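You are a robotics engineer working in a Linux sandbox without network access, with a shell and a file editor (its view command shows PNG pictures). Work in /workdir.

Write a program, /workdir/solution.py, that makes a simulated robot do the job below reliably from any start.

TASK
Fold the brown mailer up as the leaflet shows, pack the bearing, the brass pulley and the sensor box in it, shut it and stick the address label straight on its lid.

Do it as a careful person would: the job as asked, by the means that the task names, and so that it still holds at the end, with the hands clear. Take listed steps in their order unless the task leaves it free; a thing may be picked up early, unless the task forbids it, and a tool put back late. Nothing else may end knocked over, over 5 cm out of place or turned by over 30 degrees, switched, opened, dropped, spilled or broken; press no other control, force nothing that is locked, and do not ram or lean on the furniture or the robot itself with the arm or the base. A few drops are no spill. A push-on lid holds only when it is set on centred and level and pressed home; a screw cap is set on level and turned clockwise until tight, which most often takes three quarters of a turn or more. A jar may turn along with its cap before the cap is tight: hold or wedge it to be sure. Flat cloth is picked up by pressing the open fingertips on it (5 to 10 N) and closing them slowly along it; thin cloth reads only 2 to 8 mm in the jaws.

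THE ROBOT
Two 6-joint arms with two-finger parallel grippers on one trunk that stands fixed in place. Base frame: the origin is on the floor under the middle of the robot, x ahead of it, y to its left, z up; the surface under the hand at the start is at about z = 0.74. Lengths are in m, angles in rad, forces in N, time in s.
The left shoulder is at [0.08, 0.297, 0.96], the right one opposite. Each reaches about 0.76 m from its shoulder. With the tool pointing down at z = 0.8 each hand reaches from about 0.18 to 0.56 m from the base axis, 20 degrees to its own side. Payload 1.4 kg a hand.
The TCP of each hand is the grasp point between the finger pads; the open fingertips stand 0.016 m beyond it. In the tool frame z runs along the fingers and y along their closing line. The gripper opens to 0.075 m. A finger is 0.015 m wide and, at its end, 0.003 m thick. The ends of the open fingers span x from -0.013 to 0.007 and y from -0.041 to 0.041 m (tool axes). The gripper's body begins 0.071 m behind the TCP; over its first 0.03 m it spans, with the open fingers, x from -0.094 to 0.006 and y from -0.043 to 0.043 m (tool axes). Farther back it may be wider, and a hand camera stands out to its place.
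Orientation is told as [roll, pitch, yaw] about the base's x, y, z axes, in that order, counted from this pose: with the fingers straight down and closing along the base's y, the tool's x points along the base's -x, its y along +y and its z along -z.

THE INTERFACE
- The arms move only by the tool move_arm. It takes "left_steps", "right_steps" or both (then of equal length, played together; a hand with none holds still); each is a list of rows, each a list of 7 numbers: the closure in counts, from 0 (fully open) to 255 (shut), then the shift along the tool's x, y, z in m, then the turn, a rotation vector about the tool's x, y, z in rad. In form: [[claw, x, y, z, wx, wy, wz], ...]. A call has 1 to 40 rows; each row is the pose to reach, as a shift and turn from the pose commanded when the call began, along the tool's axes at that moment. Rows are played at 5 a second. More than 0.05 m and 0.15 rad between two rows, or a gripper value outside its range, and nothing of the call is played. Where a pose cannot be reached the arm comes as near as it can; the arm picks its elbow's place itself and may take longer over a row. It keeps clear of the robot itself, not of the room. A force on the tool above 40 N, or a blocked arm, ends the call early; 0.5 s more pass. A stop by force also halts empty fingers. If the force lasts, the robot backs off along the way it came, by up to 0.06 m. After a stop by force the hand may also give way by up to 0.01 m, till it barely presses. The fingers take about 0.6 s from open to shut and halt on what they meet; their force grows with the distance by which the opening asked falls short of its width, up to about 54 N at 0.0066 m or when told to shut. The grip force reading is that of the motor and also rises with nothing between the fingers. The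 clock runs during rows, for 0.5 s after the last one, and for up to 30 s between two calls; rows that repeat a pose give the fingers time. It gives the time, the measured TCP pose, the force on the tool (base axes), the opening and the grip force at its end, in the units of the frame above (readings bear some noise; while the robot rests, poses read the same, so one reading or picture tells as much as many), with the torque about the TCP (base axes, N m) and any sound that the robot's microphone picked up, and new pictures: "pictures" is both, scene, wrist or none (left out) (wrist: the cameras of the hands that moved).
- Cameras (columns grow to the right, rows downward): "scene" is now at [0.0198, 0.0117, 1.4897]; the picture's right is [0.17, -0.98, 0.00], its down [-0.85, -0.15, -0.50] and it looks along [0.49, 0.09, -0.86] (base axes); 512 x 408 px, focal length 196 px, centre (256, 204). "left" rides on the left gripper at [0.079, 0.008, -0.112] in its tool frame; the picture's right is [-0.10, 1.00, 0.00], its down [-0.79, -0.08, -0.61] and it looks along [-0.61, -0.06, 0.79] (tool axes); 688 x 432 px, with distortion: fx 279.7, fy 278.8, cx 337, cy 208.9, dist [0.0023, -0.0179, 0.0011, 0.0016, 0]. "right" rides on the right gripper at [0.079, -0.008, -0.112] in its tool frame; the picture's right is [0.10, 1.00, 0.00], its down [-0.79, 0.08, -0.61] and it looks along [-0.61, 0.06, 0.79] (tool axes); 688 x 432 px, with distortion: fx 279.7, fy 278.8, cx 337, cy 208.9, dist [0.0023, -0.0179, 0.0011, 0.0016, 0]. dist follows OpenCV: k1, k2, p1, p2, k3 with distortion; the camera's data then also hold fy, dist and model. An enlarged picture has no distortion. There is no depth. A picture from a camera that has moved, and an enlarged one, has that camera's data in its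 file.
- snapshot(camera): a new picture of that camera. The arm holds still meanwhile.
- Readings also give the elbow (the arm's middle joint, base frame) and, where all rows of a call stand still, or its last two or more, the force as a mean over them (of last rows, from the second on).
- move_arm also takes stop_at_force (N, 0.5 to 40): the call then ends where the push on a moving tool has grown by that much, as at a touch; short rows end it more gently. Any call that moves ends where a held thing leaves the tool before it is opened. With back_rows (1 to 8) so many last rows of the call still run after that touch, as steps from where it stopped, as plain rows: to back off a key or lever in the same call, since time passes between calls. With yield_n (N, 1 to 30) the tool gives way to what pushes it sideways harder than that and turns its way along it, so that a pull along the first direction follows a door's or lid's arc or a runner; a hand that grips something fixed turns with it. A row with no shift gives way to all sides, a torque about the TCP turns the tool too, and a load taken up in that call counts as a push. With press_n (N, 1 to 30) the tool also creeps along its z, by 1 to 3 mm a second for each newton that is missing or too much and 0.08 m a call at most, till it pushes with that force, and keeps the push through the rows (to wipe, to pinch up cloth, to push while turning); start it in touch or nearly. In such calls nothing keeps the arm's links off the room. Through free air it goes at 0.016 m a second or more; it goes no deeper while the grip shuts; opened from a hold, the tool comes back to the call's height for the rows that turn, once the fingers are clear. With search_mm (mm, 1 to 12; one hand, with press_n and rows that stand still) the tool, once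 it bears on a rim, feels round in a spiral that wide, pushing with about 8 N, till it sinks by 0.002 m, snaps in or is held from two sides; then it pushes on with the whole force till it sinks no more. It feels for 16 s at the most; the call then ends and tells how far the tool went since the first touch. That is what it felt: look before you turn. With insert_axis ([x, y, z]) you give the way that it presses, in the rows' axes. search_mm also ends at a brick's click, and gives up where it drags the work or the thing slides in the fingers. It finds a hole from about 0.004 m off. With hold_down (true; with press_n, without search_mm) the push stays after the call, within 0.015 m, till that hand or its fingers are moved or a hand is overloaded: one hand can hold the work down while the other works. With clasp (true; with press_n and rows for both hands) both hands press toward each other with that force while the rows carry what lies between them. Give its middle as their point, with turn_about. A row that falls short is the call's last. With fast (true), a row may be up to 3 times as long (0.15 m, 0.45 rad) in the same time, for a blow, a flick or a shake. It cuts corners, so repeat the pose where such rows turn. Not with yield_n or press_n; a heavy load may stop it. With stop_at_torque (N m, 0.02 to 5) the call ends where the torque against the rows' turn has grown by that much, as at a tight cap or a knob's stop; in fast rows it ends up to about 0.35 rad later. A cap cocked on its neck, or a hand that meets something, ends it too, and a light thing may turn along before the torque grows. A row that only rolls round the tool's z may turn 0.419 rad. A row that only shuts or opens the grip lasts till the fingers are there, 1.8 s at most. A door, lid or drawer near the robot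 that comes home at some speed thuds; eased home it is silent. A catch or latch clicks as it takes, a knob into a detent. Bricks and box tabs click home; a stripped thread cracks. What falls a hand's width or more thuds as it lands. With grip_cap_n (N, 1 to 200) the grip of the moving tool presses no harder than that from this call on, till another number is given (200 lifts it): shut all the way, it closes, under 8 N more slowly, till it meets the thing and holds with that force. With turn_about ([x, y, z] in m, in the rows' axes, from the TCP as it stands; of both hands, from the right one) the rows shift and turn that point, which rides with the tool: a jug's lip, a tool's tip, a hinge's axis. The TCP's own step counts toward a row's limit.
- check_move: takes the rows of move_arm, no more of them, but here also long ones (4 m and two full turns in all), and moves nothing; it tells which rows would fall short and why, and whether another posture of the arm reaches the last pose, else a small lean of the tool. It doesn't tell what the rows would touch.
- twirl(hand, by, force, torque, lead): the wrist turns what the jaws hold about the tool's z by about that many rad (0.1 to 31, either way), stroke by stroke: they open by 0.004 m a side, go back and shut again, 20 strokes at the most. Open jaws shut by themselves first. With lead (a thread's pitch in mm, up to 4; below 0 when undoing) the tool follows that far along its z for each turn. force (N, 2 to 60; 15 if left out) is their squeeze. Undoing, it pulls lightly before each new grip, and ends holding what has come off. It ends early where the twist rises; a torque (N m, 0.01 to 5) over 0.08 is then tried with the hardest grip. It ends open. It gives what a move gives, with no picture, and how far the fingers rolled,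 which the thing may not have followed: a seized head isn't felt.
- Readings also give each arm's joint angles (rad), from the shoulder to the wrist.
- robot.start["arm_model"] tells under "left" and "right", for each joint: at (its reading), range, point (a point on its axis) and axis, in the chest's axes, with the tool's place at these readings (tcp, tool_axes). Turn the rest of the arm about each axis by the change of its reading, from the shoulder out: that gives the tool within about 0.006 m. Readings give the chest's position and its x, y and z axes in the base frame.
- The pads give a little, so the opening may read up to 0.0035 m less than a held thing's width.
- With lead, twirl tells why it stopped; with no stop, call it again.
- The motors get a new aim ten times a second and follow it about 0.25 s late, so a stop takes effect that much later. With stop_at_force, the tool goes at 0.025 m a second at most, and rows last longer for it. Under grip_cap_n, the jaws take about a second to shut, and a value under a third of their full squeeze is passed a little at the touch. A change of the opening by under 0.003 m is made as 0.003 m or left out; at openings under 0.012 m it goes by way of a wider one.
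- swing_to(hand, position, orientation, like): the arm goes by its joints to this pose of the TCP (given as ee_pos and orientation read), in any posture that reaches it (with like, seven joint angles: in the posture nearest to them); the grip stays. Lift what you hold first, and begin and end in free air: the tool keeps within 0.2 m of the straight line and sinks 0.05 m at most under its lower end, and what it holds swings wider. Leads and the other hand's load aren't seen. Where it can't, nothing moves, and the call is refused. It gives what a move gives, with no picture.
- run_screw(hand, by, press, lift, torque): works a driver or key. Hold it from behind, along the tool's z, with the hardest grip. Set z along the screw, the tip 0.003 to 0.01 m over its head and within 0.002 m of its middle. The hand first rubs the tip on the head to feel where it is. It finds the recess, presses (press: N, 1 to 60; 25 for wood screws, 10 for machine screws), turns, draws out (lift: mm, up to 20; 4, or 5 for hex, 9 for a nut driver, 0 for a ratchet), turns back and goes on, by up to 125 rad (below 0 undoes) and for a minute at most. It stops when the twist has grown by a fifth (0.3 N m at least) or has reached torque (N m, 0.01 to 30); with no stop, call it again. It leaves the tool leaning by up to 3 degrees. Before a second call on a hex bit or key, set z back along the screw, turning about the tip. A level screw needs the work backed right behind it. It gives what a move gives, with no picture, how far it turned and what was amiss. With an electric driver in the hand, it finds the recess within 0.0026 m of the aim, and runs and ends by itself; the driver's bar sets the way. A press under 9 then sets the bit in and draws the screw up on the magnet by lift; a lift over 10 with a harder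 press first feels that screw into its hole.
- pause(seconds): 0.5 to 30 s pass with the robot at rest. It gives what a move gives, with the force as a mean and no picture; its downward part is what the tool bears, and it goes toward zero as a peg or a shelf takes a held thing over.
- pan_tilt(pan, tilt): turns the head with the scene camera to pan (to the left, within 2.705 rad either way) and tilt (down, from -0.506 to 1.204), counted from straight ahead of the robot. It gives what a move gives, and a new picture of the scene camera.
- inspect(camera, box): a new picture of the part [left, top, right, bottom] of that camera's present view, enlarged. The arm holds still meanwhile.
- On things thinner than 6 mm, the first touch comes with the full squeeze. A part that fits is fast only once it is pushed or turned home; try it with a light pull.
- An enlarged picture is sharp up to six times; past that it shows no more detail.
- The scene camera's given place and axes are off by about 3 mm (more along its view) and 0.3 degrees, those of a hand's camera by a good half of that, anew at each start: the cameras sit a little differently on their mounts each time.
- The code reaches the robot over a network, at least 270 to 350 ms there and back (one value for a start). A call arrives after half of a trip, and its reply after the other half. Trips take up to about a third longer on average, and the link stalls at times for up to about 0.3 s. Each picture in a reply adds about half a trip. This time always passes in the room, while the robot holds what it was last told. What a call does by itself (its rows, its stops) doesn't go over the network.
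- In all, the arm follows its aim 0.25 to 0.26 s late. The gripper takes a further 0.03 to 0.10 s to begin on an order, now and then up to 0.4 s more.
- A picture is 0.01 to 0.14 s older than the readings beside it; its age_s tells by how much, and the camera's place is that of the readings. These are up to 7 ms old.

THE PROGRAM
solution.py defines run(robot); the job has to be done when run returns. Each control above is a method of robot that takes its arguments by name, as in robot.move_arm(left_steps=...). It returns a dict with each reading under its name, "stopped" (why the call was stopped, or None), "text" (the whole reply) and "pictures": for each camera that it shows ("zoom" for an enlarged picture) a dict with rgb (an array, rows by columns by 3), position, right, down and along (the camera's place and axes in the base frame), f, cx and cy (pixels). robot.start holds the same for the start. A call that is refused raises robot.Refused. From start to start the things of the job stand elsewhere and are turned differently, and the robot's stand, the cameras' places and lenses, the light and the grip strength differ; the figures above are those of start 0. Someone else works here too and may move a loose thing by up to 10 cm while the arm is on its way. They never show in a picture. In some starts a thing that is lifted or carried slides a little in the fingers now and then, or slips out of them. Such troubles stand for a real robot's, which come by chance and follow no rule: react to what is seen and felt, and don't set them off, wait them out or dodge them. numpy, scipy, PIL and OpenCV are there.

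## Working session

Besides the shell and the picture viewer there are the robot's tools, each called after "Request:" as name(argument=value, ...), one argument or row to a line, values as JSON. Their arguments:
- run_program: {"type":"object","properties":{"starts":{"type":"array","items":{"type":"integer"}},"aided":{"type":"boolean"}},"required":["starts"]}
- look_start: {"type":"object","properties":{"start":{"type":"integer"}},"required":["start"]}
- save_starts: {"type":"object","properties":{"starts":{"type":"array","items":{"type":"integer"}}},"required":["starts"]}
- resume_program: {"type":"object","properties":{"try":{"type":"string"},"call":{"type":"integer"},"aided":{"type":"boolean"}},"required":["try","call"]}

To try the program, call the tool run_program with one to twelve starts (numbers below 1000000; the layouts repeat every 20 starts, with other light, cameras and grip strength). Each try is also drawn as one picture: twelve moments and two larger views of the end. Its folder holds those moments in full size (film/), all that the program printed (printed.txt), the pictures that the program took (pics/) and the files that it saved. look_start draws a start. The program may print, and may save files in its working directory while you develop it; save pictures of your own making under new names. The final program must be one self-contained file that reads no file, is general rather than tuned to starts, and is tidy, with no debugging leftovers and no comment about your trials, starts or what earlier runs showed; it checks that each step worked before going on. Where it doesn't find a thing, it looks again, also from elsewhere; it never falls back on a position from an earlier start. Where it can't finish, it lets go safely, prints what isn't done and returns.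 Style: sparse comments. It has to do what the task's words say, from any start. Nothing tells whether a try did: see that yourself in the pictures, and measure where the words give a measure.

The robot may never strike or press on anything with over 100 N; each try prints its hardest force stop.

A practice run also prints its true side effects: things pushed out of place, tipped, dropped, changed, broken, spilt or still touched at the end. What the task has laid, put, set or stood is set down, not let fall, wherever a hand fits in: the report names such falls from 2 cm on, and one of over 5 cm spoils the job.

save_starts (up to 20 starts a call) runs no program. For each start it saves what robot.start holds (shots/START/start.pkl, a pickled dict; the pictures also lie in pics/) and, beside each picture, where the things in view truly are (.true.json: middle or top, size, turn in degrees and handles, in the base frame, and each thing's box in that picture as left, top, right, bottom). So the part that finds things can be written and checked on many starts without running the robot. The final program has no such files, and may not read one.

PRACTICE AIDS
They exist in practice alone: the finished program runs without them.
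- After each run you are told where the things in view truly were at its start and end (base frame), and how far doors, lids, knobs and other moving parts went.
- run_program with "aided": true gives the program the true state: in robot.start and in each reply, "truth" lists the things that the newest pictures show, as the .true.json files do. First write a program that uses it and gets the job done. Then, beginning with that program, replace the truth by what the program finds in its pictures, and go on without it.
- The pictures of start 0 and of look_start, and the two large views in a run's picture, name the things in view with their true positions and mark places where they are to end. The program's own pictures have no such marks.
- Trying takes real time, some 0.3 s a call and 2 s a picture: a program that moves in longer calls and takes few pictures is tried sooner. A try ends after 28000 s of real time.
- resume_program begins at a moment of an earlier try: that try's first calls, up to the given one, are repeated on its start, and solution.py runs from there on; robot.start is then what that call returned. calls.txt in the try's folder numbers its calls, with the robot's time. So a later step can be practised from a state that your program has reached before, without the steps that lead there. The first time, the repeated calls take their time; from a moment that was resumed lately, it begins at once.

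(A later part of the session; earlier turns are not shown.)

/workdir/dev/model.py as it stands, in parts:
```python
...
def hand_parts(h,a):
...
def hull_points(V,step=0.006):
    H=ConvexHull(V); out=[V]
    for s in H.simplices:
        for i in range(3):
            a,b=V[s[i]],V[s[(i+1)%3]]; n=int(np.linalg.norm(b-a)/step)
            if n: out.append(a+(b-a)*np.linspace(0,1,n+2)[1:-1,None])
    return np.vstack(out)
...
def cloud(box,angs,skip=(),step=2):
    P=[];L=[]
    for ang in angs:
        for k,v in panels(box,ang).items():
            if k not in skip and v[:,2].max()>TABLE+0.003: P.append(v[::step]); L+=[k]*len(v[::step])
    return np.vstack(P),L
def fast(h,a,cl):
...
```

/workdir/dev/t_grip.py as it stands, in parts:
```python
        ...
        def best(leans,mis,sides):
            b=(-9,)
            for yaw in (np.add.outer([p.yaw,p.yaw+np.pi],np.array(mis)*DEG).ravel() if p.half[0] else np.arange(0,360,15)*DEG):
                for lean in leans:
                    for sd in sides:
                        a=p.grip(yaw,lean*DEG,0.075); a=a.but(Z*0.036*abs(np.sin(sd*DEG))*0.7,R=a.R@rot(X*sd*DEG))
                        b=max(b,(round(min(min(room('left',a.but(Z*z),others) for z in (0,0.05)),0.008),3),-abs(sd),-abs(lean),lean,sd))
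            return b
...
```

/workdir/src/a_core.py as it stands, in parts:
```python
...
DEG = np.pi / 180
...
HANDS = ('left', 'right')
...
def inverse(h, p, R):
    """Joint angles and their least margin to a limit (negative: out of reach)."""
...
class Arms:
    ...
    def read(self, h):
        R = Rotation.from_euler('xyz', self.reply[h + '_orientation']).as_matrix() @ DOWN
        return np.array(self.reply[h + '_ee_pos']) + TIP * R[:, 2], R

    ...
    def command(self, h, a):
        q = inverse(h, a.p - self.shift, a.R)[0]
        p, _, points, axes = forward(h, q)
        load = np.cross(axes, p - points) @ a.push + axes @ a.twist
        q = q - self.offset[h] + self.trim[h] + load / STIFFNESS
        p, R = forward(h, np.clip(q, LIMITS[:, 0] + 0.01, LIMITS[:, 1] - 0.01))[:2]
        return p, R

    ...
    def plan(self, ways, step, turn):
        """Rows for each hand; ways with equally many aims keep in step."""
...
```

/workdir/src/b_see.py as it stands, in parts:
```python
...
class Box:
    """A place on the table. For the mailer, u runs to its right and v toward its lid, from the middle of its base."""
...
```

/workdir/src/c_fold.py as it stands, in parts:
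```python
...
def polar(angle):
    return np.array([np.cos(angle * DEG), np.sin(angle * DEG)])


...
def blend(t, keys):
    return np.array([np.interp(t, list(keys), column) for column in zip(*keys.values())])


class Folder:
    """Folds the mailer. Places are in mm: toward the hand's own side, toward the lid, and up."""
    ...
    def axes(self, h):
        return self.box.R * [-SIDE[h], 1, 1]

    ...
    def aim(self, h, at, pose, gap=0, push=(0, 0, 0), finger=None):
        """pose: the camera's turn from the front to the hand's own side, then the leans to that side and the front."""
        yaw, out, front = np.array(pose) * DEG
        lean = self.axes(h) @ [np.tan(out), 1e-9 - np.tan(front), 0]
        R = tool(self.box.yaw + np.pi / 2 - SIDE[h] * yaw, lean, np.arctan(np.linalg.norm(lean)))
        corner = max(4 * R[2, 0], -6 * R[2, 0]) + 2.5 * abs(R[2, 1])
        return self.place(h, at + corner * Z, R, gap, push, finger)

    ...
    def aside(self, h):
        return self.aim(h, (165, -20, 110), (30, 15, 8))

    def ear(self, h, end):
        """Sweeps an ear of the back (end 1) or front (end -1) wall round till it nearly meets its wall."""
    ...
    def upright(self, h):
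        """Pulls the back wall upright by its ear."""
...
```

```bash
cd /workdir; cat src/d_pack.py; cat dev/model.py; cat dev/lib.py | head -60
```

```text
# ---------------------------------------------------------------- room for the hands

FINGER = ((-4, 6, 2.5, 0), (-15, 6, 4.5, 13), (-27, 6, 6.5, 26), (-45, 7, 13, 43), (-63, 8, 20, 60), (-94, 9, 25, 72))
JAWS = np.array([(x, s * t, -z) for *ends, t, z in FINGER for x in (*ends, sum(ends) / 2) for s in (-1, 1)]) * MM
BODY = np.array([(x, y, z) for x in (68, 97) for y in (-14, 14) for z in (114, 142)] + [(x, 0, 125) for x in (20, 45)]
                + [(x, y, 98) for x in (-94, -44, 6) for y in (-43, 43)]
                + [(-44 + r * c, r * s, z) for r, z in ((29, 130), (45, 170), (45, 215)) for c, s in map(polar, range(0, 360, 45))]) * [MM, MM, -MM]
PARK = {h: Aim([0.25, 0.5 * SIDE[h], 0.99], DOWN, OPEN) for h in HANDS}


def hull(a):
    """Points on the hand."""
    return a.p + np.vstack([JAWS + np.sign(JAWS) * Y * a.gap / 2, BODY]) @ a.R.T


class Solid(Box):
    """An upright thing with a rounded rectangle for its foot; sizes are in mm."""

    def __init__(self, centre, yaw, half, radius, top):
        super().__init__(centre, yaw)
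        self.half, self.radius, self.top = np.array(half) * MM, radius * MM, top * MM

    def beside(self, P):
        q = abs((P - self.centre) @ self.R)[..., :2] - self.half
        return np.linalg.norm(np.maximum(q, 0), axis=-1) + np.minimum(q.max(-1), 0) - self.radius

    def distance(self, P):
        return np.maximum(self.beside(P), P[..., 2] - TABLE - self.top).min()


TRUNK = [Solid((0, 0), 0, (152, 430), 0, 155)] + [Solid(shoulder(h), 0, (0, 0), 65, 300) for h in HANDS]


def room(h, a, solids):
    """How much room the hand has at this aim, from the things round it, the robot and the ends of its reach."""
    P = hull(a)
    return min([(inverse(h, a.p, a.R)[1] - 0.06) / 10, P[-len(BODY):, 2].min() - TABLE - 0.005] + [s.distance(P) for s in TRUNK + solids])


def route(h, start, end, height, solids):
    """Aims that lift the hand to this height, or higher where things are in the way, and take it by its joints over the end."""
    def raised(a, height):
        return a.but(Z * max(0, TABLE + height - hull(a)[:, 2].min()), push=0 * Z, twist=0 * Z)

    def across(height):
        a, b = (inverse(h, raised(c, height).p, c.R)[0] for c in (start, end))
        return [raised(Aim(*forward(h, a + (b - a) * t)[:2], end.gap), height) for t in (0.2, 0.4, 0.6, 0.8)]

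    def space(height):
        return min([0.01] + [s.distance(hull(a)) for a in across(height) for s in solids]) - height / 50

    height = max(height + np.array([0, 0.025, 0.05, 0.09]), key=space)
    return [start.but(push=0 * Z, twist=0 * Z), raised(start, height)] + across(height) + [raised(end, height)]


def moved(box, P):
    """Carries points from a mailer at the origin to this one."""
    return box.centre + (P - TABLE * Z) @ box.R.T


def rim_points(folds):
    shapes = outlines(Box((0, 0), 0), folds)
    return np.vstack([a + (np.roll(a, -1, 0) - a) * t for a in shapes for t in (0, 1 / 3, 2 / 3)])


class Rehearsal:
    """Stands in for the arms and notes their aims, to choose a place for the mailer before the steps are taken."""

    def __init__(self, folds, *steps):
        self.aim, self.aims, self.rim = {}, {}, rim_points(folds)
        folder = Folder(self, Box((0, 0), 0))
        self.aim = {h: folder.aside(h) for h in HANDS}
        for step, h in steps:
            step(folder, h)

    def go(self, ways, **options):
        for h, way in ways.items():
            self.aims.update({(h, *np.round(a.p / 0.025), *np.round(rotvec(a.R) / 0.25)): a for a in way})
            self.aim[h] = way[-1]
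        self.clicked = True

    def pose(self, h):
        return self.aim[h].p, self.aim[h].R

    def gap(self, h):
        return self.aim[h].gap

    def settle(self, *hands, **options):
        pass

    def points(self, box):
        return moved(box, np.vstack([self.rim] + [hull(a) for a in self.aims.values()]))

    def best_place(self, x, y, solids, nearest, turns=(0,)):
        """The place nearest to x, y that leaves the hands and the mailer enough room."""
        P, best = self.points(Box((0, 0), 0)), (-np.inf, None)
        shifts = itertools.product(np.arange(-0.06, 0.051, 0.01), np.arange(-0.06, 0.11, 0.02), turns)
        for cost, dx, dy, turn in sorted((np.hypot(dx, dy / 2) / 20 + abs(turn) / 1e4, dx, dy, turn) for dx, dy, turn in shifts):
            box = Box((x + dx, y + dy), (turn - 90) * DEG)
            space = min([0.015, x + dx - nearest + 0.015] + [s.distance(moved(box, P)) + 0.004 * (s in TRUNK) for s in TRUNK + solids])
            if space - cost > best[0]:
                reach = min(inverse(key[0], moved(box, a.p), box.R @ a.R)[1] for key, a in self.aims.items())
                best = max(best, (min(space, reach / 10) - cost, box), key=lambda b: b[0])
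        return best[1]


# ---------------------------------------------------------------- sliding the flat blank

NOTCHES = [(np.array([s * u, v, 0]), np.r_[polar(way), 0] * (s, 1, 0), np.cos(cone * DEG)) for s in (-1, 1)  # place, way out, width
           for u, v, way, cone in ((138, 58, 45, 40), (138, -58, -45, 40), (98, 109, 15, 50), (79, 206, 35, 30))]
MIDDLE, SWEEP = (0, 41), 0.222


def between(a, b, t):
    """The blank part of the way from one place to another."""
    turned = Box((0, 0), a.yaw + (b.yaw - a.yaw) * t)
    return Box(a.at(*MIDDLE) * (1 - t) + b.at(*MIDDLE) * t - turned.at(*MIDDLE), turned.yaw)


def fingertip(h, p, yaw, lean):
    """The aim for a shut fingertip on the table; yaw and lean count from the line to the shoulder."""
    az = np.arctan2(*(p - shoulder(h))[1::-1])
    R = tool(az + yaw * DEG * SIDE[h], -heading(az) + 0.6 * Y * SIDE[h], lean * DEG)
    return Aim(p + Z * MM * (max(4 * R[2, 0], -6 * R[2, 0]) + 2.5 * abs(R[2, 1])), R, 0)


def glide(h, a, way):
    """Near 1 where a fingertip slides freely this way, 0 where friction makes the soft arm dig it in."""
    p, _, points, axes = forward(h, inverse(h, a.p, a.R)[0])
    J = np.cross(axes, p - points)
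    give = J.T @ (J[:, 2] / STIFFNESS)
    return 1 - give @ units(way) / give[2]


def best_cage(path, solids, front):
    """Two opposite notches of the blank for the fingertips, and how to hold the hands, along these places."""
    @functools.cache
    def holds(h, k):
        at, out, _ = NOTCHES[k]
        tips, options = [path[0].at(*at + 20 * out)] + [box.at(*at) for box in path], []
        for pose in itertools.product((-40, 0, 40, 80), (-8, 0, 10, 22, 34)):
            aims = [fingertip(h, p, *pose) for p in tips]
            free = min(glide(h, a, b.p - a.p) for a, b in zip(aims[1:], aims[2:]))
            space = min(0.02, (free - 0.25) / 15, (min(p[0] for p in tips) - front - 0.012) / 2)
            if space > -0.01:
                space = min(space, *(room(h, a, solids) for a in aims))
            options.append((space - abs(pose[1] - 5) / 1e4 - abs(pose[0]) / 1e5, pose, np.array([hull(a) for a in aims])))
        return sorted(options, key=lambda o: -o[0])[:4]

    best = (-np.inf, None)
    for i, j in itertools.permutations(range(len(NOTCHES)), 2):
        line = unit(NOTCHES[i][0] - NOTCHES[j][0])
        opposed = min(line @ NOTCHES[i][1] - NOTCHES[i][2], -line @ NOTCHES[j][1] - NOTCHES[j][2])
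        if opposed > 0 and min(box.R[1] @ line for box in path) > 0.2:
            for a, b in itertools.product(holds('left', i), holds('right', j)):
                apart = np.linalg.norm(a[2][:, :, None] - b[2][:, None], axis=-1).min()
                score = min(a[0], b[0], (apart - 0.04) / 2) + opposed / 100 + (a[0] + b[0]) / 10
                best = max(best, (score, {'left': (NOTCHES[i][:2], a[1]), 'right': (NOTCHES[j][:2], b[1])}), key=lambda c: c[0])
    return best


# ---------------------------------------------------------------- the parts

SHAPES = {'bearing': ((0, 0), 23.5, 18), 'pulley': ((0, 0), 21, 26), 'sensor box': ((39, 22), 0, 26)}
PACKING = {'bearing': (42, (16, 8), (30, 16), (35, 20), (35, 29)),  # the hand's lean, then the way in the mailer
           'pulley': (23, (-4, -16), (6, -24), (33, -24), (35, -17)),
           'sensor box': (36, (-27, 0), (-27, 2))}


class Part(Solid):
    def __init__(self, name, centre, yaw=0.0):
        super().__init__(centre, yaw, *SHAPES[name])
        self.name, self.width, self.round = name, 2 * (self.half[1] + self.radius), not self.half[0]

    def grip(self, yaw, lean, roll, gap, above=0.0):
        """The aim for jaws round the part, leaning toward the camera and rolled to one side."""
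        R = tool(yaw, -heading(yaw), lean * DEG) @ rot(X * roll * DEG)
        p = self.centre + R @ [2 * MM, 0, 9 * MM]
        p[2] = TABLE + above + (0.004 if self.round else 0.011) + 0.006 * abs(np.sin(lean * DEG)) + abs(roll) * 0.0003
        return Aim(p, R, gap)

    def best_grip(self, solids, leans, askew=False):
        """The room that the left hand has at best, with the yaw, lean, roll and opening for it."""
        turns = range(0, 360, 15) if self.round else [t + k for t in (0, 180) for k in ((0, -28, 28) if askew else (0,))]
        rolls = (0, -14, 14) if askew and not self.round else (0,)
        options = []
        for turn, lean, roll, gap in itertools.product(turns, leans, rolls, (OPEN, self.width + 0.014)):
            grip, skew = (self.yaw + turn * DEG, lean, roll, gap), (not self.round and turn % 180 > 0) + (roll != 0)
            if gap == OPEN or not skew:
                space = min(room('left', self.grip(*grip, z), solids) for z in (0, 0.06))
                options.append((min(space, 0.012) + gap / 4 - abs(lean - leans[0]) / 2e4 - skew / 400 + np.cos(grip[0]) / 1e3, space, grip))
        return max(options)[1:]


def on_label(at, way, slope, gap):
    """The aim for jaws that hold the label's near end by its faces, sloping down that way and a little askew."""
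    across, along = np.cross(Z, way), np.cos(slope * DEG) * way - np.sin(slope * DEG) * Z
    y, z = np.cross(across, along), polar(-30) @ (along, across)
    return Aim(at, np.column_stack([np.cross(y, z), y, z]), gap * MM)
"""Offline clearance checker."""
from scipy.spatial import ConvexHull
def _box(x,y,h): return [(a,b,c) for a in x for b in y for c in h]
def _cyl(c,axis,r,l0,l1,n=10):
    axis=unit(axis); e=unit(np.cross(axis,[0.3,0.5,0.8])); f=np.cross(axis,e)
    return np.array([np.array(c)+axis*l+r*(e*np.cos(t)+f*np.sin(t)) for l in (l0,l1) for t in np.linspace(0,2*np.pi,n,endpoint=False)])
def hand_parts(h,a):
    g=a.gap*500; parts={}
    for s in (-1,1):
        L=[((-4,6),2.5,0),((-27,6),6.5,26),((-63,8),20,60),((-94,9),25,69),((-94,9),25,76)]
        for k in range(4):
            parts['f%d%+d'%(k,s)]=sum([_box(x,(s*g,s*(g+t)),(hh,)) for x,t,hh in L[k:k+2]],[])
    parts['body']=_box((-94,6),(-43,43),(76,98))
    parts['motor']=_cyl((-44,0,0),(0,0,1),29,98,210)
    parts['cam']=_box((68,97),(-14,14),(114,142))
    parts['stalk']=_box((-20,70),(-4,4),(120,130))
    out={k:a.p+(np.array(v,float)*[1,1,-1]*MM)@a.R.T for k,v in parts.items()}
    q=inverse(h,a.p,a.R)[0]; _,_,P,ax=forward(h,q)
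    out['j5']=_cyl(P[4],ax[4],0.033,-0.04,0.085)
    out['link']=_cyl(P[3],P[4]-P[3],0.04,-0.03,0.09)
    out['fore']=_cyl(P[2],P[3]-P[2],0.045,0,0.25)
    return out
def hull_points(V,step=0.006):
    H=ConvexHull(V); out=[V]
    for s in H.simplices:
        for i in range(3):
            a,b=V[s[i]],V[s[(i+1)%3]]; n=int(np.linalg.norm(b-a)/step)
            if n: out.append(a+(b-a)*np.linspace(0,1,n+2)[1:-1,None])
    return np.vstack(out)
def sdist(V,P):
    E=ConvexHull(V).equations
    return (P@E[:,:3].T+E[:,3]).max(1).min()
def fill(poly,step=3.0):
    poly=np.array(poly,np.float32); lo,hi=poly.min(0),poly.max(0)
    G=[(x,y) for x in np.arange(lo[0],hi[0],step*1.5) for y in np.arange(lo[1],hi[1],step*1.5) if cv2.pointPolygonTest(poly,(float(x),float(y)),False)>=0]
    for a,b in zip(poly,np.roll(poly,-1,0)):
        G+=[a+(b-a)*t for t in np.linspace(0,1,int(np.linalg.norm(b-a)/step)+2)]
    return np.c_[np.array(G),np.full(len(G),1.3)]
def _m(p,su,sv): return [(u*su,v*sv) for u,v in p]
_ear=[(85,55.2),(129.5,55.2),(133.3,59.5),(133.3,87.5),(107.5,102),(85,103.5)]
_wing=[(77,107.5),(80.5,107.5),(92.8,112.9),(100.8,119.5),(110.5,131.5),(122,150.9),(122,183),(77,199)]
def _rect(u0,u1,v0,v1): return [(u0,v0),(u1,v0),(u1,v1),(u0,v1)]
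PAN={'front':(None,(0,-51.5),(-1,0),_rect(-86,86,-105.7,-51.5)),'back':(None,(0,51.5),(1,0),_rect(-86,86,51.5,104.5)),
     'lid':('back',(0,104.5),(1,0),_rect(-78,78,104.5,204.5)),'flap':('lid',(0,204.5),(1,0),[(-73,204.5),(73,204.5),(73,235),(58,252),(-58,252),(-73,235)])}
for n,s in (('r',1),('l',-1)):
    PAN[n+'fe']=('front',(85*s,0),(0,-s),_m(_ear,s,-1)); PAN[n+'be']=('back',(85*s,0),(0,-s),_m(_ear,s,1))
    PAN[n+'wing']=('lid',(77*s,0),(0,-s),_m(_wing,s,1))
    PAN[n+'out']=(None,(88.3*s,0),(0,-s),_m(_rect(88.3,141.5,-53.5,53.5),s,1))
    PAN[n+'top']=(n+'out',(141.5*s,0),(0,-s),_m(_rect(141.5,148,-50,50),s,1))
    PAN[n+'in']=(n+'top',(148*s,0),(0,-s),_m(_rect(148,200.5,-48,48),s,1))
PTS={k:fill(v[3]) for k,v in PAN.items()}
def panels(box,ang):
    out={}
    for k in PAN:
        P=PTS[k]; j=k
        while j:
            par,c,ax,_=PAN[j]; c=np.array([*c,1.3])
            P=(P-c)@rot(np.array([*ax,0])*ang.get(j,0)*DEG).T+c; j=par
        out[k]=box.centre+P@box.R.T*MM
    return out
class Mock(Arms):
    def __init__(self,box):
        self.box=box; self.aim={h:PARK[h] for h in HANDS}; self.ang={}; self.skip=(); self.log=[]; self.rows_n=0
        self.shift=np.zeros(3); self.offset={h:np.zeros(6) for h in HANDS}; self.trim={h:np.zeros(6) for h in HANDS}; self.sent={h:self.command(h,PARK[h]) for h in HANDS}
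        self.every=2
    def pose(self,h): return self.aim[h].p,self.aim[h].R
    def gap(self,h): return self.aim[h].gap
    def settle(self,*a,**k): pass
    def go(self,ways,step=0.035,turn=0.135,pictures='none',**o):
        rows=self.plan(ways,step,turn); n=max(map(len,rows.values())); self.rows_n+=n+4.5
        pan=panels(self.box,self.ang); res={}
        def rec(key,val,what):
            if val<res.get(key,(9e9,))[0]: res[key]=(val,what)
        for i in range(n):
            for h,r in rows.items():
                a,q,Q=r[min(i,len(r)-1)]; self.aim[h]=a; self.sent[h]=(q,Q)
                rec(h[0]+' reach',min(inverse(h,q,Q)[1],inverse(h,a.p,a.R)[1])*100,'')
            if i%self.every and i!=n-1: continue
            parts={h:hand_parts(h,self.aim[h]) for h in HANDS}
            for h in rows:
                allp=np.vstack(list(parts[h].values())); low=allp[allp[:,2]<0.87]
                if len(low): rec(h[0]+' x',low[:,0].min()*1000,'')
                for k,V in parts[h].items():
                    if k[:2]!='f0': rec(h[0]+' z',(V[:,2].min()-TABLE)*1000,k)
                    if k in('fore','link'): continue
                    for pn,P in pan.items():
                        if pn in self.skip or P[:,2].max()<TABLE+0.003: continue
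                        rec(h[0]+' box',sdist(V,P)*1000,'%s/%s@%d'%(k,pn,i))
            if np.linalg.norm(self.aim['left'].p-self.aim['right'].p)<0.35:
                for k,V in parts['left'].items():
                    P=hull_points(V,0.012)
                    for k2,V2 in parts['right'].items():
                        if np.linalg.norm(V.mean(0)-V2.mean(0))<0.22: rec('hands',sdist(V2,P)*1000,'%s/%s@%d'%(k,k2,i))
        self.log.append('  %2d rows: '%n+' | '.join('%s %d %s'%(k,v[0],v[1]) for k,v in sorted(res.items()) if not(k.endswith(' z') and v[0]>15) and not(k.endswith(' x') and v[0]>200) and not (k.endswith('box') and v[0]>25) and not (k.endswith('reach') and v[0]>50)))
        print(self.log[-1]); return True
PARK = {h: Aim([0.25, 0.5 * SIDE[h], 0.99], DOWN, OPEN) for h in HANDS}
def outreach(F,h,a,z=0.085):
    allp=np.vstack([hull_points(V,0.02) for k,V in hand_parts(h,a).items() if k not in('fore','link')]); low=allp[allp[:,2]<TABLE+z]
    return ((low-F.box.centre)@F.axes(h))[:,0].max()*1000 if len(low) else 0
_HE={}
def _hulls(gap):
    if gap not in _HE:
        a=Aim(np.zeros(3),np.eye(3),gap); g=gap*500; parts={}
        for s in (-1,1):
            L=[((-4,6),2.5,0),((-27,6),6.5,26),((-63,8),20,60),((-94,9),25,69),((-94,9),25,76)]
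            for k in range(4): parts['f%d%+d'%(k,s)]=sum([_box(x,(s*g,s*(g+t)),(hh,)) for x,t,hh in L[k:k+2]],[])
        parts['body']=_box((-94,6),(-43,43),(76,98)); parts['motor']=_cyl((-44,0,0),(0,0,1),29,98,210)
        parts['cam']=_box((68,97),(-14,14),(114,142)); parts['stalk']=_box((-20,70),(-4,4),(120,130))
        V={k:np.array(v,float)*[1,1,-1]*MM for k,v in parts.items()}
        E={k:np.unique(np.round(ConvexHull(v).equations,6),axis=0) for k,v in V.items()}
        names=list(E); idx=np.cumsum([0]+[len(E[k]) for k in names])[:-1]
        _HE[gap]=(names,idx,np.vstack([E[k] for k in names]),np.vstack([hull_points(v,0.015) for k,v in V.items() if k[:2]!='f0']))
    return _HE[gap]
def cloud(box,angs,skip=(),step=2):
    P=[];L=[]
    for ang in angs:
        for k,v in panels(box,ang).items():
            if k not in skip and v[:,2].max()>TABLE+0.003: P.append(v[::step]); L+=[k]*len(v[::step])
    return np.vstack(P),L
def fast(h,a,cl):
    names,idx,E,pts=_hulls(round(a.gap,3)); P,L=cl
    d=np.maximum.reduceat(((P-a.p)@a.R)@E[:,:3].T+E[:,3],idx,axis=1); i,j=np.unravel_index(d.argmin(),d.shape)
    m=(d[i,j],names[j],L[i])
    _,_,Q,ax=forward(h,inverse(h,a.p,a.R)[0]); t=np.clip((P-Q[4])@ax[4],-0.04,0.085); dj=np.linalg.norm(P-Q[4]-t[:,None]*ax[4],axis=1)-0.033
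    m=min(m,(dj.min(),'j5',L[dj.argmin()]))
    W=np.vstack([a.p+pts@a.R.T,_cyl(Q[4],ax[4],0.033,-0.04,0.085)])
    return min(m,(W[:,2].min()-TABLE,'low','table')),W
import sys,glob,pickle,json,time
sys.path.insert(0,'/workdir/dev')
from tools import loadpic
from PIL import Image
exec(''.join(open('/workdir/src/'+f).read() for f in ('a_core.py','b_see.py')))
np.set_printoptions(linewidth=200,suppress=True)
```

```bash
cd /workdir; ./lg 085_start41 '' 32 | cut -c1-230; ./lg 085_start45 'side|top|squeezed|rolled|ear|== ' | cut -c1-200 | head -70
```

```text
## 085_start41
 99 [292] released: r(132 24 138) e(-1 -2 -1) g30 F(-2 4 0) l(165 -21 113) e(0 -1 1) g0 F(1 0 1)
101 look (361 43 -101) seen 0.87 err(-4 -4 0.0) back=79 lid=4 right wing=7 | rfe=7 rlw=3.9
== back: call 102 sim 299 real 554
104 look (410 31 -90) seen 0.66 err(-4 -5 -0.3) back=76 lid=3 | bw=78 fw=86 rfe=7
== take: call 105 sim 310 real 582
106 [313] ear start: r(119 77 24) e(0 -3 3) g0 F(0 1 2)
107 [319] ear over: r(45 51 38) e(-7 14 17) g0 F(1 -2 1)
108 [322] ear free: r(126 20 72) e(-2 -3 0) g0 F(-3 1 -2)
109 [325] ear start: r(120 -81 16) e(0 -3 1) g0 F(1 0 1)
110 [329] ear over: r(51 -44 15) e(-1 -10 -1) g0 F(1 2 0)
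111 [331] ear free: r(126 -24 63) e(-2 -4 -2) g0 F(-1 4 -2)
112 [334] ear start: r(118 81 26) e(-1 1 5) g0 F(0 0 1)
113 [339] ear over: r(50 40 27) e(-2 3 5) g0 F(1 -3 0)
114 [343] ear free: r(126 21 69) e(-2 -2 -4) g0 F(-2 3 -3)
116 [349] ear down: r(84 16 24) e(-1 -8 -5) g2 F(0 -1 12)
117 [352] let go: r(84 -2 79) e(-1 1 -1) g30 F(-1 1 -2)
119 look (411 31 -89) seen 0.74 err(-4 -5 -0.0) back=74 lid=2 | fw=86 rfe=90 rlw=3.7
== ears1: call 120 sim 357 real 734
122 [365] edge: r(163 -30 11) e(-3 -3 -2) g71 F(2 0 -1) l(58 -59 29) e(3 -1 0) g3 F(0 -2 19)
123 [368] top bent: r(78 -29 41) e(8 -2 1) g70 F(2 -1 2)
124 [370] top free: r(129 -28 91) e(-1 -1 0) g70 F(-1 2 -1)
126 [378] side up: r(59 -29 69) e(-1 -5 -1) g73 F(4 -1 0)
128 [386] squeezed: r(83 -22 23) e(-2 -2 5) g8 F(3 -4 1)
129 [388] rolled: r(89 -27 19) e(-4 -7 0) g13 F(2 -1 17)
131 [394] squeezed: r(84 -19 23) e(-1 1 4) g8 F(0 0 0)
132 [396] rolled: r(88 -25 18) e(-5 -5 -1) g13 F(2 1 18)
134 [402] squeezed: r(86 -19 22) e(1 1 4) g8 F(1 1 1)
135 [405] rolled: r(91 -25 17) e(-2 -5 -2) g14 F(3 -1 20)
137 [412] squeezed: r(86 -19 22) e(1 1 4) g8 F(1 -1 0)
138 [414] rolled: r(92 -26 16) e(-1 -6 -3) g14 F(3 -2 22)
!! stopped in row 3 (right hand): the force on the tool passed its limit at 40 N (the reading 2 of 7 []
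FAILED a side wall does not latch
## 085_start45
 5 bearing 0.92 (680 145) err(6 2) tilt 0 
== survey: call 6 sim 18 real 41
== cal: call 9 sim 30 real 71
== plan: call 9 sim 30 real 87
 34 bearing 0.84 (687 142) err(13 -1) tilt 0 space 15 grip [345. 42. 0. 0.08]
 47 bearing 0.86 (365 420) err(3 1) tilt 0 
== clear: call 48 sim 124 real 231
== blank: call 80 sim 206 real 348
== cal2: call 83 sim 219 real 375
 85 look (383 13 -90) seen 0.90 err(5 1 0.2) front=-2 right front ear=3 | 
 89 [244] ear pinched: r(96 -90 15) e(0 -3 0) g2 F(0 -1 -1) l(42 -24 5) e(6 0 0) g0 F(0 0 24)
 93 look (385 13 -90) seen 0.72 err(5 0 0.4) front=18 right front ear=24 | fw=21 rfe=25
100 look (388 12 -89) seen 0.92 err(5 0 0.0) front=64 right front ear=35 | 
== front: call 101 sim 278 real 502
== back: call 117 sim 343 real 656
== take: call 120 sim 354 real 679
121 [357] ear start: r(120 79 25) e(1 -1 0) g0 F(1 -4 2)
122 [363] ear over: r(49 50 40) e(-3 13 14) g0 F(1 -2 1)
123 [366] ear free: r(127 18 74) e(-1 -4 -3) g0 F(0 2 0)
124 [369] ear start: r(122 -83 18) e(3 -6 -2) g0 F(2 -2 1)
125 [373] ear over: r(54 -46 18) e(2 -12 -3) g0 F(2 1 -2)
126 [375] ear free: r(130 -23 65) e(1 -3 -5) g0 F(0 -3 0)
127 [378] ear start: r(120 79 28) e(0 -2 3) g0 F(0 -2 1)
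128 [383] ear over: r(50 51 40) e(-2 14 14) g0 F(1 -2 1)
129 [387] ear free: r(128 20 73) e(0 -2 -4) g0 F(-1 -1 -2)
131 [393] ear down: r(85 18 27) e(0 -7 -7) g2 F(0 2 11)
== ears1: call 135 sim 401 real 792
138 [412] top bent: r(82 -30 41) e(11 -2 -2) g70 F(2 0 2)
139 [414] top free: r(130 -28 89) e(0 -1 -4) g70 F(-4 4 -1)
141 [422] side up: r(60 -30 70) e(-1 -6 -2) g75 F(4 -1 0)
143 [429] squeezed: r(85 -21 20) e(0 -1 -1) g9 F(1 -2 1)
144 [431] rolled: r(92 -24 19) e(-1 -4 -3) g14 F(2 -5 18) CLICK
== side1: call 145 sim 433 real 877
== swap: call 151 sim 448 real 904
152 [451] ear start: l(120 81 22) e(1 1 -1) g0 F(1 -4 2)
153 [456] ear over: l(52 46 29) e(0 9 5) g0 F(3 -2 1)
154 [460] ear free: l(128 24 70) e(0 2 -4) g0 F(-1 1 -1)
155 [462] ear start: l(121 -78 17) e(1 -1 -1) g0 F(1 0 2)
156 [466] ear over: l(55 -43 15) e(3 -9 -4) g0 F(0 1 0)
157 [468] ear free: l(131 -18 60) e(3 1 -7) g0 F(-1 -2 0)
== ears2: call 160 sim 473 real 958
163 [484] top bent: l(78 -24 42) e(8 3 -1) g70 F(2 -1 2)
164 [486] top free: l(132 -24 92) e(1 4 -2) g70 F(-2 1 -3)
166 [495] side up: l(59 -26 70) e(-2 -1 -3) g73 F(3 0 0)
168 [501] squeezed: l(82 -17 22) e(-3 3 0) g8 F(0 0 -1)
169 [503] rolled: l(86 -20 22) e(-7 0 -1) g12 F(4 -5 16)
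== side2: call 170 sim 505 real 1034
== set: call 176 sim 520 real 1067
178 bearing 0.83 (363 421) err(1 2) tilt 0 space 23 grip [ 0. 42. 0. 0.08]
185 [539] beside: l(214 -6 49) e(-1 -1 4) g46 F(0 0 0)
195 bearing 0.56 (434 -32) err(5 0) tilt 0 at [31. 26.]
== bearing: call 196 sim 563 real 1150
207 [582] beside: l(215 -32 44) e(0 0 1) g38 F(1 -1 -3)
== pulley: call 220 sim 608 real 1236
229 [626] beside: l(214 -14 53) e(-1 0 2) g44 F(1 0 0)
== sensor: call 242 sim 650 real 1317
251 [687] wing squeezed: l(52 48 109) e(0 -3 -2) g5 F(-1 -1 6) r(-8 50 161) e(2 0 -5) g2 F(0 0 8)
== wings: call 252 sim 689 real 1427
!! stopped in row 8 (right hand): the held thing left the tool; the commanded pose is now the 7 of 8 []
== flap: call 261 sim 704 real 1479
262 [711] flap squeezed: r(-8 42 134) e(2 -3 2) g17 F(1 1 2)
265 [718] unrolled: r(-7 -54 62) e(3 -3 -6) g56 F(2 -1 2)
== shut: call 272 sim 738 real 1567
== shove: call 275 sim 748 real 1584
== label: call 283 sim 765 real 1617
== lay: call 294 sim 789 real 1715
== rub: call 301 sim 802 real 1760
```

```bash
cd /workdir; ./lg 085 'look.*back=|pressed|wall 136' | cut -c1-170
```

```text
## 085_start41
 94 [274] wall 136: r(98 -14 82) e(0 4 3) g3 F(-2 3 1) l(135 -5 1) e(3 0 -3) g0 F(-1 1 22)
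 96 [282] pressed: r(96 -22 71) e(-3 10 17) g3 F(8 -5 11) l(47 37 11) e(2 27 -4) g0 F(0 0 14)
101 look (361 43 -101) seen 0.87 err(-4 -4 0.0) back=79 lid=4 right wing=7 | rfe=7 rlw=3.9
104 look (410 31 -90) seen 0.66 err(-4 -5 -0.3) back=76 lid=3 | bw=78 fw=86 rfe=7
119 look (411 31 -89) seen 0.74 err(-4 -5 -0.0) back=74 lid=2 | fw=86 rfe=90 rlw=3.7
## 085_start42
100 [289] wall 136: r(98 -17 82) e(-1 1 -1) g3 F(-1 0 3) l(136 -3 2) e(4 2 -2) g0 F(0 0 23)
102 [297] pressed: r(96 -23 71) e(-2 9 13) g3 F(9 -7 12) l(47 25 26) e(2 16 11) g0 F(1 0 20)
107 look (387 52 -105) seen 0.79 err(-2 -2 0.3) back=81 lid=4 right wing=3 | rbe=-8 rfe=5
110 look (415 32 -89) seen 0.69 err(-2 -2 0.0) back=76 lid=4 | bw=79 fw=85 lbe=-8 rfe=5
125 look (418 34 -88) seen 0.62 err(-2 -3 -0.1) back=79 lid=-0 | fw=85 lbe=-8 rfe=89 rlw=58
## 085_start43
 50 [181] wall 136: r(99 -16 82) e(0 2 1) g3 F(-3 1 3) l(134 -9 2) e(2 -4 -2) g0 F(0 0 24)
 52 [189] pressed: r(98 -25 70) e(-1 7 14) g3 F(8 -7 14) l(43 27 22) e(-2 17 7) g0 F(0 1 21)
 57 look (381 62 -109) seen 0.77 err(-5 2 0.4) back=82 lid=1 right wing=-1 | rbe=-8
 60 look (399 48 -90) seen 0.71 err(-4 2 0.1) back=77 lid=2 | bw=79 fw=86 lbe=-8
 75 look (399 48 -90) seen 0.75 err(-4 2 0.1) back=83 lid=1 | fw=86 lbe=-8 rfe=90
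## 085_start45
109 [319] wall 136: r(102 -16 82) e(3 2 -2) g2 F(-1 2 2) l(135 -6 2) e(3 -1 -2) g0 F(0 0 26)
111 [328] pressed: r(101 -24 73) e(2 8 14) g2 F(9 -9 15) l(44 37 17) e(-1 27 3) g0 F(0 3 19)
116 look (399 27 -100) seen 0.82 err(4 1 -0.0) back=80 lid=4 right wing=7 | rbe=-5 rlw=4.5
119 look (408 29 -90) seen 0.76 err(4 0 0.0) back=76 lid=5 | bw=79 fw=87 lbe=-5
134 look (409 29 -90) seen 0.74 err(5 0 -0.0) back=81 lid=2 | bw=83 fw=87 lbe=-5 rfe=90 rlw=4.4
147 look (409 29 -90) seen 0.53 err(5 1 -0.0) back=88 lid=0 | bw=88 fw=88 rbe=89 rfe=89 riw=96 rlw=4.3 row=90 rwt=83
150 look (406 -11 -90) seen 0.62 err(5 0 -0.3) back=88 lid=1 | bw=88 fw=88 rbe=90 rfe=90 riw=97 rlw=4.3 row=90 rwt=84
159 look (405 -12 -90) seen 0.58 err(4 0 0.1) back=88 lid=0 | bw=88 fw=90 rbe=90 rfe=90 riw=97 rlw=4.3 row=90 rwt=84
175 look (404 9 -90) seen 0.99 err(4 0 0.4) back=87 lid=2 left outer=88 right outer=88 | lfe=89 liw=96 low=90 lwt=83 rfe=89 riw=95 rlw=4.2 row=90 rwt=84
## 085_start46
## 085_start47
```

```bash
cd /workdir; cat > dev/t_ear.py <<'EOF'
import sys
exec(''.join(open('/workdir/src/'+f).read() for f in ('a_core.py','b_see.py','c_fold.py')))
exec(open('/workdir/dev/model.py').read())
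np.set_printoptions(linewidth=200,suppress=True)
def at(F,h,end,t,pose,r=38):
    u, v = (85, 56 if end > 0 else 53) + r * polar(-t) + 4 * polar(90 - t)
    return F.aim(h, (u, v * end, 19 if end > 0 else 14), pose)
poses={-30: (10, 52, 24), 30: (10, 52, 34), 68: (15, 52, 38), 85: (45, 47, 38), 100: (75, 46, 32), 115: (90, 44, 26)}
if __name__=='__main__':
  for h,box in (('right',Box((0.41,0.03),-90*DEG)),('left',Box((0.405,-0.01),-90*DEG))):
    F=Folder(None,box); n=h[0]
    for back in (76,82,88):
        cl=cloud(box,[{'front':88,'back':back,'lid':l,n+'wing':w} for l in (0,4) for w in (0,8)],skip=(n+'be',n+'fe'))
        o=[]
        for t in (-30,-10,10,30,50,68,76,85,92,100,115,135,156):
            a=at(F,h,1,t,blend(t,poses)); m,W=fast(h,a,cl)
            o.append('%d:%d %s/%s r%d'%(t,m[0]*1000,m[1],m[2],inverse(h,a.p,a.R)[1]*100))
        print(h,back,' | '.join(o))
EOF
python3 dev/t_ear.py
```

```text
right 76 -30:17 body/rwing r75 | -10:21 body/rwing r77 | 10:22 body/rwing r80 | 30:25 f1+1/rwing r84 | 50:19 f3+1/rwing r81 | 68:17 f3+1/rwing r76 | 76:14 low/table r73 | 85:14 low/table r71 | 92:17 low/table r73 | 100:21 low/table r74 | 115:21 body/front r81 | 135:17 body/front r86 | 156:8 body/rwing r93
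right 82 -30:17 body/rwing r75 | -10:21 body/rwing r77 | 10:22 body/rwing r80 | 30:20 body/rwing r84 | 50:17 f1+1/rwing r81 | 68:11 f3+1/rwing r76 | 76:7 f3-1/rwing r73 | 85:7 f3-1/rwing r71 | 92:9 body/rwing r73 | 100:20 body/rwing r74 | 115:17 body/rwing r81 | 135:12 body/rwing r86 | 156:2 body/rwing r93
right 88 -30:17 body/rwing r75 | -10:21 body/rwing r77 | 10:21 body/rwing r80 | 30:19 body/rwing r84 | 50:14 body/rwing r81 | 68:9 f3+1/rwing r76 | 76:0 f2+1/rwing r73 | 85:0 f3-1/rwing r71 | 92:0 body/rwing r73 | 100:11 body/lid r74 | 115:10 body/rwing r81 | 135:4 body/rwing r86 | 156:-2 body/rwing r93
left 76 -30:17 body/lwing r73 | -10:21 body/lwing r75 | 10:22 body/lwing r77 | 30:25 f1-1/lwing r81 | 50:19 f3-1/lwing r78 | 68:17 f3-1/lwing r72 | 76:14 low/table r69 | 85:14 low/table r66 | 92:17 low/table r67 | 100:21 low/table r68 | 115:21 body/front r75 | 135:17 body/front r80 | 156:8 body/lwing r86
left 82 -30:17 body/lwing r73 | -10:21 body/lwing r75 | 10:22 body/lwing r77 | 30:20 body/lwing r81 | 50:17 f1-1/lwing r78 | 68:11 f3-1/lwing r72 | 76:7 f3-1/lwing r69 | 85:7 f3+1/lwing r66 | 92:9 body/lwing r67 | 100:20 body/lwing r68 | 115:17 body/lwing r75 | 135:12 body/lwing r80 | 156:2 body/lwing r86
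left 88 -30:17 body/lwing r73 | -10:20 body/lwing r75 | 10:21 body/lwing r77 | 30:19 body/lwing r81 | 50:14 body/lwing r78 | 68:9 f3-1/lwing r72 | 76:0 f2-1/lwing r69 | 85:0 f3+1/lwing r66 | 92:0 body/lwing r67 | 100:11 body/lid r68 | 115:10 body/lwing r75 | 135:4 body/lwing r80 | 156:-2 body/lwing r86
```

```bash
cd /workdir; ./lg 085_start42 '' 42 | head -28 | cut -c1-170; ls runs/085_start42 runs/085_start42/pics | tr '\n' ' '
```

```text
## 085_start42
 86 [233] gripped: r(68 -46 36) e(-4 11 4) g3 F(3 0 6) l(40 -17 5) e(4 8 0) g0 F(1 2 21)
 88 [239] bent: r(68 -22 29) e(-4 5 9) g3 F(-1 1 9)
 89 [243] released: r(71 -59 79) e(-1 -4 -3) g30 F(0 -1 -2)
 91 look (363 33 -89) seen 0.94 err(-2 -3 0.3) front=68 right front ear=27 | rbe=2.2 rfe=4.8
== front: call 92 sim 248 real 469
 94 [258] edge: r(83 170 12) e(-4 -2 -4) g71 F(11 -7 0) l(59 146 4) e(4 -4 -1) g0 F(1 -1 21)
 96 [267] wing pinched: r(91 166 16) e(-2 1 -3) g2 F(1 -3 1) l(59 146 5) e(4 -4 -1) g0 F(1 0 20)
 99 [284] moved: r(91 123 83) e(-1 -3 0) g2 F(1 -2 0) l(136 -3 2) e(4 2 -2) g0 F(-1 -1 24)
100 [289] wall 136: r(98 -17 82) e(-1 1 -1) g3 F(-1 0 3) l(136 -3 2) e(4 2 -2) g0 F(0 0 23)
102 [297] pressed: r(96 -23 71) e(-2 9 13) g3 F(9 -7 12) l(47 25 26) e(2 16 11) g0 F(1 0 20)
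105 [306] released: r(129 27 142) e(-4 1 0) g30 F(1 -2 -1) l(165 -18 114) e(0 2 2) g0 F(0 1 1)
107 look (387 52 -105) seen 0.79 err(-2 -2 0.3) back=81 lid=4 right wing=3 | rbe=-8 rfe=5
== back: call 108 sim 313 real 619
110 look (415 32 -89) seen 0.69 err(-2 -2 0.0) back=76 lid=4 | bw=79 fw=85 lbe=-8 rfe=5
== take: call 111 sim 324 real 649
112 [327] ear start: r(115 79 26) e(-5 -2 2) g0 F(2 -4 2)
113 [333] ear over: r(48 57 37) e(-4 20 12) g0 F(2 -2 0)
114 [336] ear free: r(123 22 74) e(-5 -1 -1) g0 F(-3 1 -3)
115 [339] ear start: r(117 -78 20) e(-2 0 1) g0 F(1 -3 2)
116 [342] ear over: r(50 -42 17) e(-2 -8 -3) g0 F(2 -3 1)
117 [344] ear free: r(123 -19 63) e(-5 0 -6) g0 F(-1 1 -2)
118 [348] ear start: r(113 79 22) e(-6 -2 -3) g0 F(1 -4 2)
119 [353] ear over: r(45 53 42) e(-7 17 17) g0 F(2 -1 1)
120 [356] ear free: r(122 23 73) e(-6 1 -2) g0 F(-2 3 -3)
122 [363] ear down: r(82 21 27) e(-3 -4 -5) g2 F(0 2 10)
123 [365] let go: r(79 -4 81) e(-6 0 -3) g30 F(-2 3 -2)
125 look (418 34 -88) seen 0.62 err(-2 -3 -0.1) back=79 lid=-0 | fw=85 lbe=-8 rfe=89 rlw=58
runs/085_start42: calls.txt film film.png log.txt pics printed.txt solution.py state_back.pkl state_blank.pkl state_cal.pkl state_cal2.pkl state_clear.pkl state_ears1.pkl state_front.pkl state_plan.pkl state_survey.pkl state_take.pkl  runs/085_start42/pics: 000_left.json 000_left.png 000_right.json 000_right.png 000_scene.json 000_scene.png 002_scene.json 002_scene.png 003_zoom.json 003_zoom.png 004_zoom.json 004_zoom.png 005_zoom.json 005_zoom.png 008_left.json 008_left.png 008_right.json 008_right.png 010_left.json 010_left.png 010_right.json 010_right.png 011_left.json 011_left.png 011_right.json 011_right.png 016_left.json 016_left.png 031_left.json 031_left.png 048_zoom.json 048_zoom.png 052_zoom.json 052_zoom.png 065_zoom.json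 065_zoom.png 078_zoom.json 078_zoom.png 090_zoom.json 090_zoom.png 092_left.json 092_left.png 092_right.json 092_right.png 094_left.json 094_left.png 094_right.json 094_right.png 095_left.json 095_left.png 095_right.json 095_right.png 098_zoom.json 098_zoom.png 108_zoom.json 108_zoom.png 117_zoom.json 117_zoom.png 136_zoom.json 136_zoom.png 140_zoom.json 140_zoom.png 157_zoom.json 157_zoom.png 182_scene.json 182_scene.png 
```

```bash
cd /workdir; cat > dev/t_ear2.py <<'EOF'
import sys
exec(''.join(open('/workdir/src/'+f).read() for f in ('a_core.py','b_see.py','c_fold.py')))
exec(open('/workdir/dev/model.py').read())
np.set_printoptions(linewidth=200,suppress=True)
Folder.note=lambda *a,**k:None
class M2(Mock):
    def go(self,ways,step=0.035,turn=0.135,pictures='none',**o):
        rows=self.plan(ways,step,turn)
        for h,r in rows.items():
            out=[]
            for a,q,Q in r:
                self.aim[h]=a; self.sent[h]=(q,Q)
                m,W=fast(h,a,self.cl)
                # how far behind the wing plane is the hand, among points within the wing's height, and how far out
                P=np.vstack([hull_points(V,0.01) for k,V in hand_parts(h,a).items() if k not in('fore','link')])
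                L=(P-self.box.centre)@F.axes(h)*1000; t=self.back*DEG
                s=(L[:,1]-51.5)*np.cos(t)+L[:,2]*np.sin(t); d=(L[:,1]-51.5)*np.sin(t)-L[:,2]*np.cos(t)
                k=(s>55)&(s<150)&(d>0)
                out.append('%d%s'%(m[0]*1000,'(%d)'%(L[k,0].min()-122) if k.any() else ''))
            print(h[0],' '.join(out))
        return True
if __name__=='__main__':
  h,box='right',Box((0.41,0.03),-90*DEG)
  for back in (78,88):
    A=M2(box); F=Folder(A,box); A.aim={k:F.aside(k) for k in HANDS}; A.sent={k:A.command(k,A.aim[k]) for k in HANDS}; A.back=back
    A.cl=cloud(box,[{'front':88,'back':back,'lid':l,'rwing':w} for l in (0,4) for w in (0,6)],skip=('rbe','rfe','front','back','lfe','lbe'))
    print('back',back); F.ear(h,1); F.ear(h,-1); F.ear(h,1); F.upright(h); A.go({h:[F.aside(h)]})
EOF
python3 dev/t_ear2.py
```

```text
back 78
r 42 50 40 30(62) 30(43) 33(35) 45(30) 41(34) 19(13)
r 21(15) 22(17) 22(22) 24(34) 20(40) 17(43) 15(44) 14(51) 12 10 10 14 14 17 19 22 25 24 19 13 7 7
r 15 22 23 23 21 18 13 10 6 9 12(44) 32 38
r 55 69 76 79 80 63 45 35
r 32 28 25 25 26 28 30 27 26 26 24 21 21 21
r 24 27 28 32 34 36
r 33 32 32 33 31(50) 27(48) 24(43) 30(31) 33(35) 45(30) 41(34) 19(13)
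r 21(15) 22(17) 22(22) 24(34) 20(40) 17(43) 15(44) 14(51) 12 10 10 14 14 17 19 22 25 24 19 13 7 7
r 15 22 23 23 21 18 13 10 6 9 12(44) 32 38
r 35 33 33 24 17 12 6 0 -8 -10(-84) -10(-79) -10(-79) -10(-79) -10(-79) -10(-79)
r -3 2 6 16 16 16
r 9 7 7 7 7 7 28 46
r 42 41 41 41 43 43
back 88
r 39 34 29(48) 30(41) 34(36) 37(35) 47(30) 41(38) 19(13)
r 21(15) 21(17) 21(16) 20(19) 15(21) 12(19) 6(15) 2(16) 0(10) 0(11) -2(10) 1(4) 0 2 7 11 14 11 7 3 -1 -1
r 4 9 11 10 6 3 -2 -1(4) -2(1) 0(8) 0(15) 18(36) 24(79)
r 41 55 62 68 71 51 31 17
r 15 14 12 11 11 11 12 10 8 8 9 11 13 13
r 11 9 10 12 11 21
r 24 19 21(56) 20(32) 20(33) 21(29) 30(27) 35(31) 37(35) 47(30) 41(38) 19(13)
r 21(15) 21(17) 21(16) 20(19) 15(21) 12(19) 6(15) 2(16) 0(10) 0(11) -2(10) 1(4) 0 2 7 11 14 11 7 3 -1 -1
r 4 9 11 10 6 3 -2 -1(4) -2(1) 0(8) 0(15) 18(36) 24(79)
r 20 16 12 10 0 -3 -5 -10 -10(-84) -10(-84) -10(-80) -10(-80) -10(-80) -10(-80) -10(-80)
r -10(-80) -8(-61) 0 2 2 2
r 2 0 0 0 0 0 3 21
r 19 18 19 23 27 30
```

```bash
cd /workdir; cat > dev/t_ear3.py <<'EOF'
exec(open('/workdir/dev/t_ear.py').read().split("if __name__")[0])
h,box='right',Box((0.405,0.01),-90*DEG)
F=Folder(None,box)
cl=cloud(box,[{'front':88,'back':b,'lid':l,'rwing':w,'rfe':e} for b,l,w,e in ((80,0,0,0),(89,2,6,90))],skip=('rbe','lbe','lfe','lwing'),step=3)
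import itertools
for t in (-30,0,30,55,70,85,100,120,140,156):
    res=[]
    for pose in itertools.product((-10,5,20,35,50,65,80,90,100),(40,46,52,58),(16,24,32,38,44)):
        a=at(F,h,1,t,pose); r=inverse(h,a.p,a.R)[1]
        if r<0.15: continue
        m,W=fast(h,a,cl); res.append((round(m[0]*1000),pose,m[1][:4]+'/'+m[2]))
    res.sort(key=lambda r:-r[0]); best={}
    for r in res: best.setdefault(r[1][0],r)
    print(t,' '.join('%d%s'%(r[0],str(r[1]).replace(' ','')) for k,r in sorted(best.items()) if r[0]>-3))
EOF
time python3 dev/t_ear3.py
```

```text
-30 22(-10,58,24) 22(5,58,32) 23(20,58,16) 17(35,58,16) 7(50,58,16) 1(65,58,16) 1(80,58,16) 1(90,58,16) 2(100,58,16)
0 24(-10,52,16) 26(5,58,16) 27(20,58,16) 17(35,58,16) 8(50,52,24) 6(65,52,16) 6(80,52,44) 11(90,52,44) 14(100,52,44)
30 27(-10,52,38) 26(5,58,16) 24(20,58,24) 17(35,58,16) 7(50,46,44) 11(65,40,44) 16(80,40,44) 19(90,46,44) 20(100,46,38)
55 25(-10,52,38) 25(5,58,38) 18(20,58,24) 11(35,58,24) 9(50,40,44) 11(65,46,38) 15(80,46,38) 16(90,40,32) 20(100,46,32)
70 22(-10,58,24) 20(5,58,38) 11(20,58,24) 8(35,46,44) 11(50,40,44) 11(65,40,38) 15(80,40,32) 16(90,46,32) 16(100,52,24)
85 15(-10,58,24) 12(5,58,38) 7(20,58,38) 5(35,40,44) 10(50,46,44) 12(65,40,38) 13(80,40,32) 13(90,52,32) 11(100,52,24)
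100 11(-10,58,32) 7(5,58,44) 1(20,40,44) 4(35,40,44) 8(50,46,44) 8(65,46,38) 10(80,40,24) 11(90,46,24) 10(100,52,24)
120 5(-10,58,44) -1(5,46,44) -1(20,46,44) 0(35,40,44) 1(50,52,44) 5(65,52,38) 8(80,40,24) 9(90,40,24) 9(100,40,24)
140 3(50,40,44) 4(65,40,38) 6(80,46,32) 7(90,46,32) 7(100,40,32)
156 -2(50,40,44) 4(65,40,44) 5(80,40,32) 6(90,40,32) 6(100,40,32)
real	0m11.614s
user	0m11.284s
sys	0m0.228s
```

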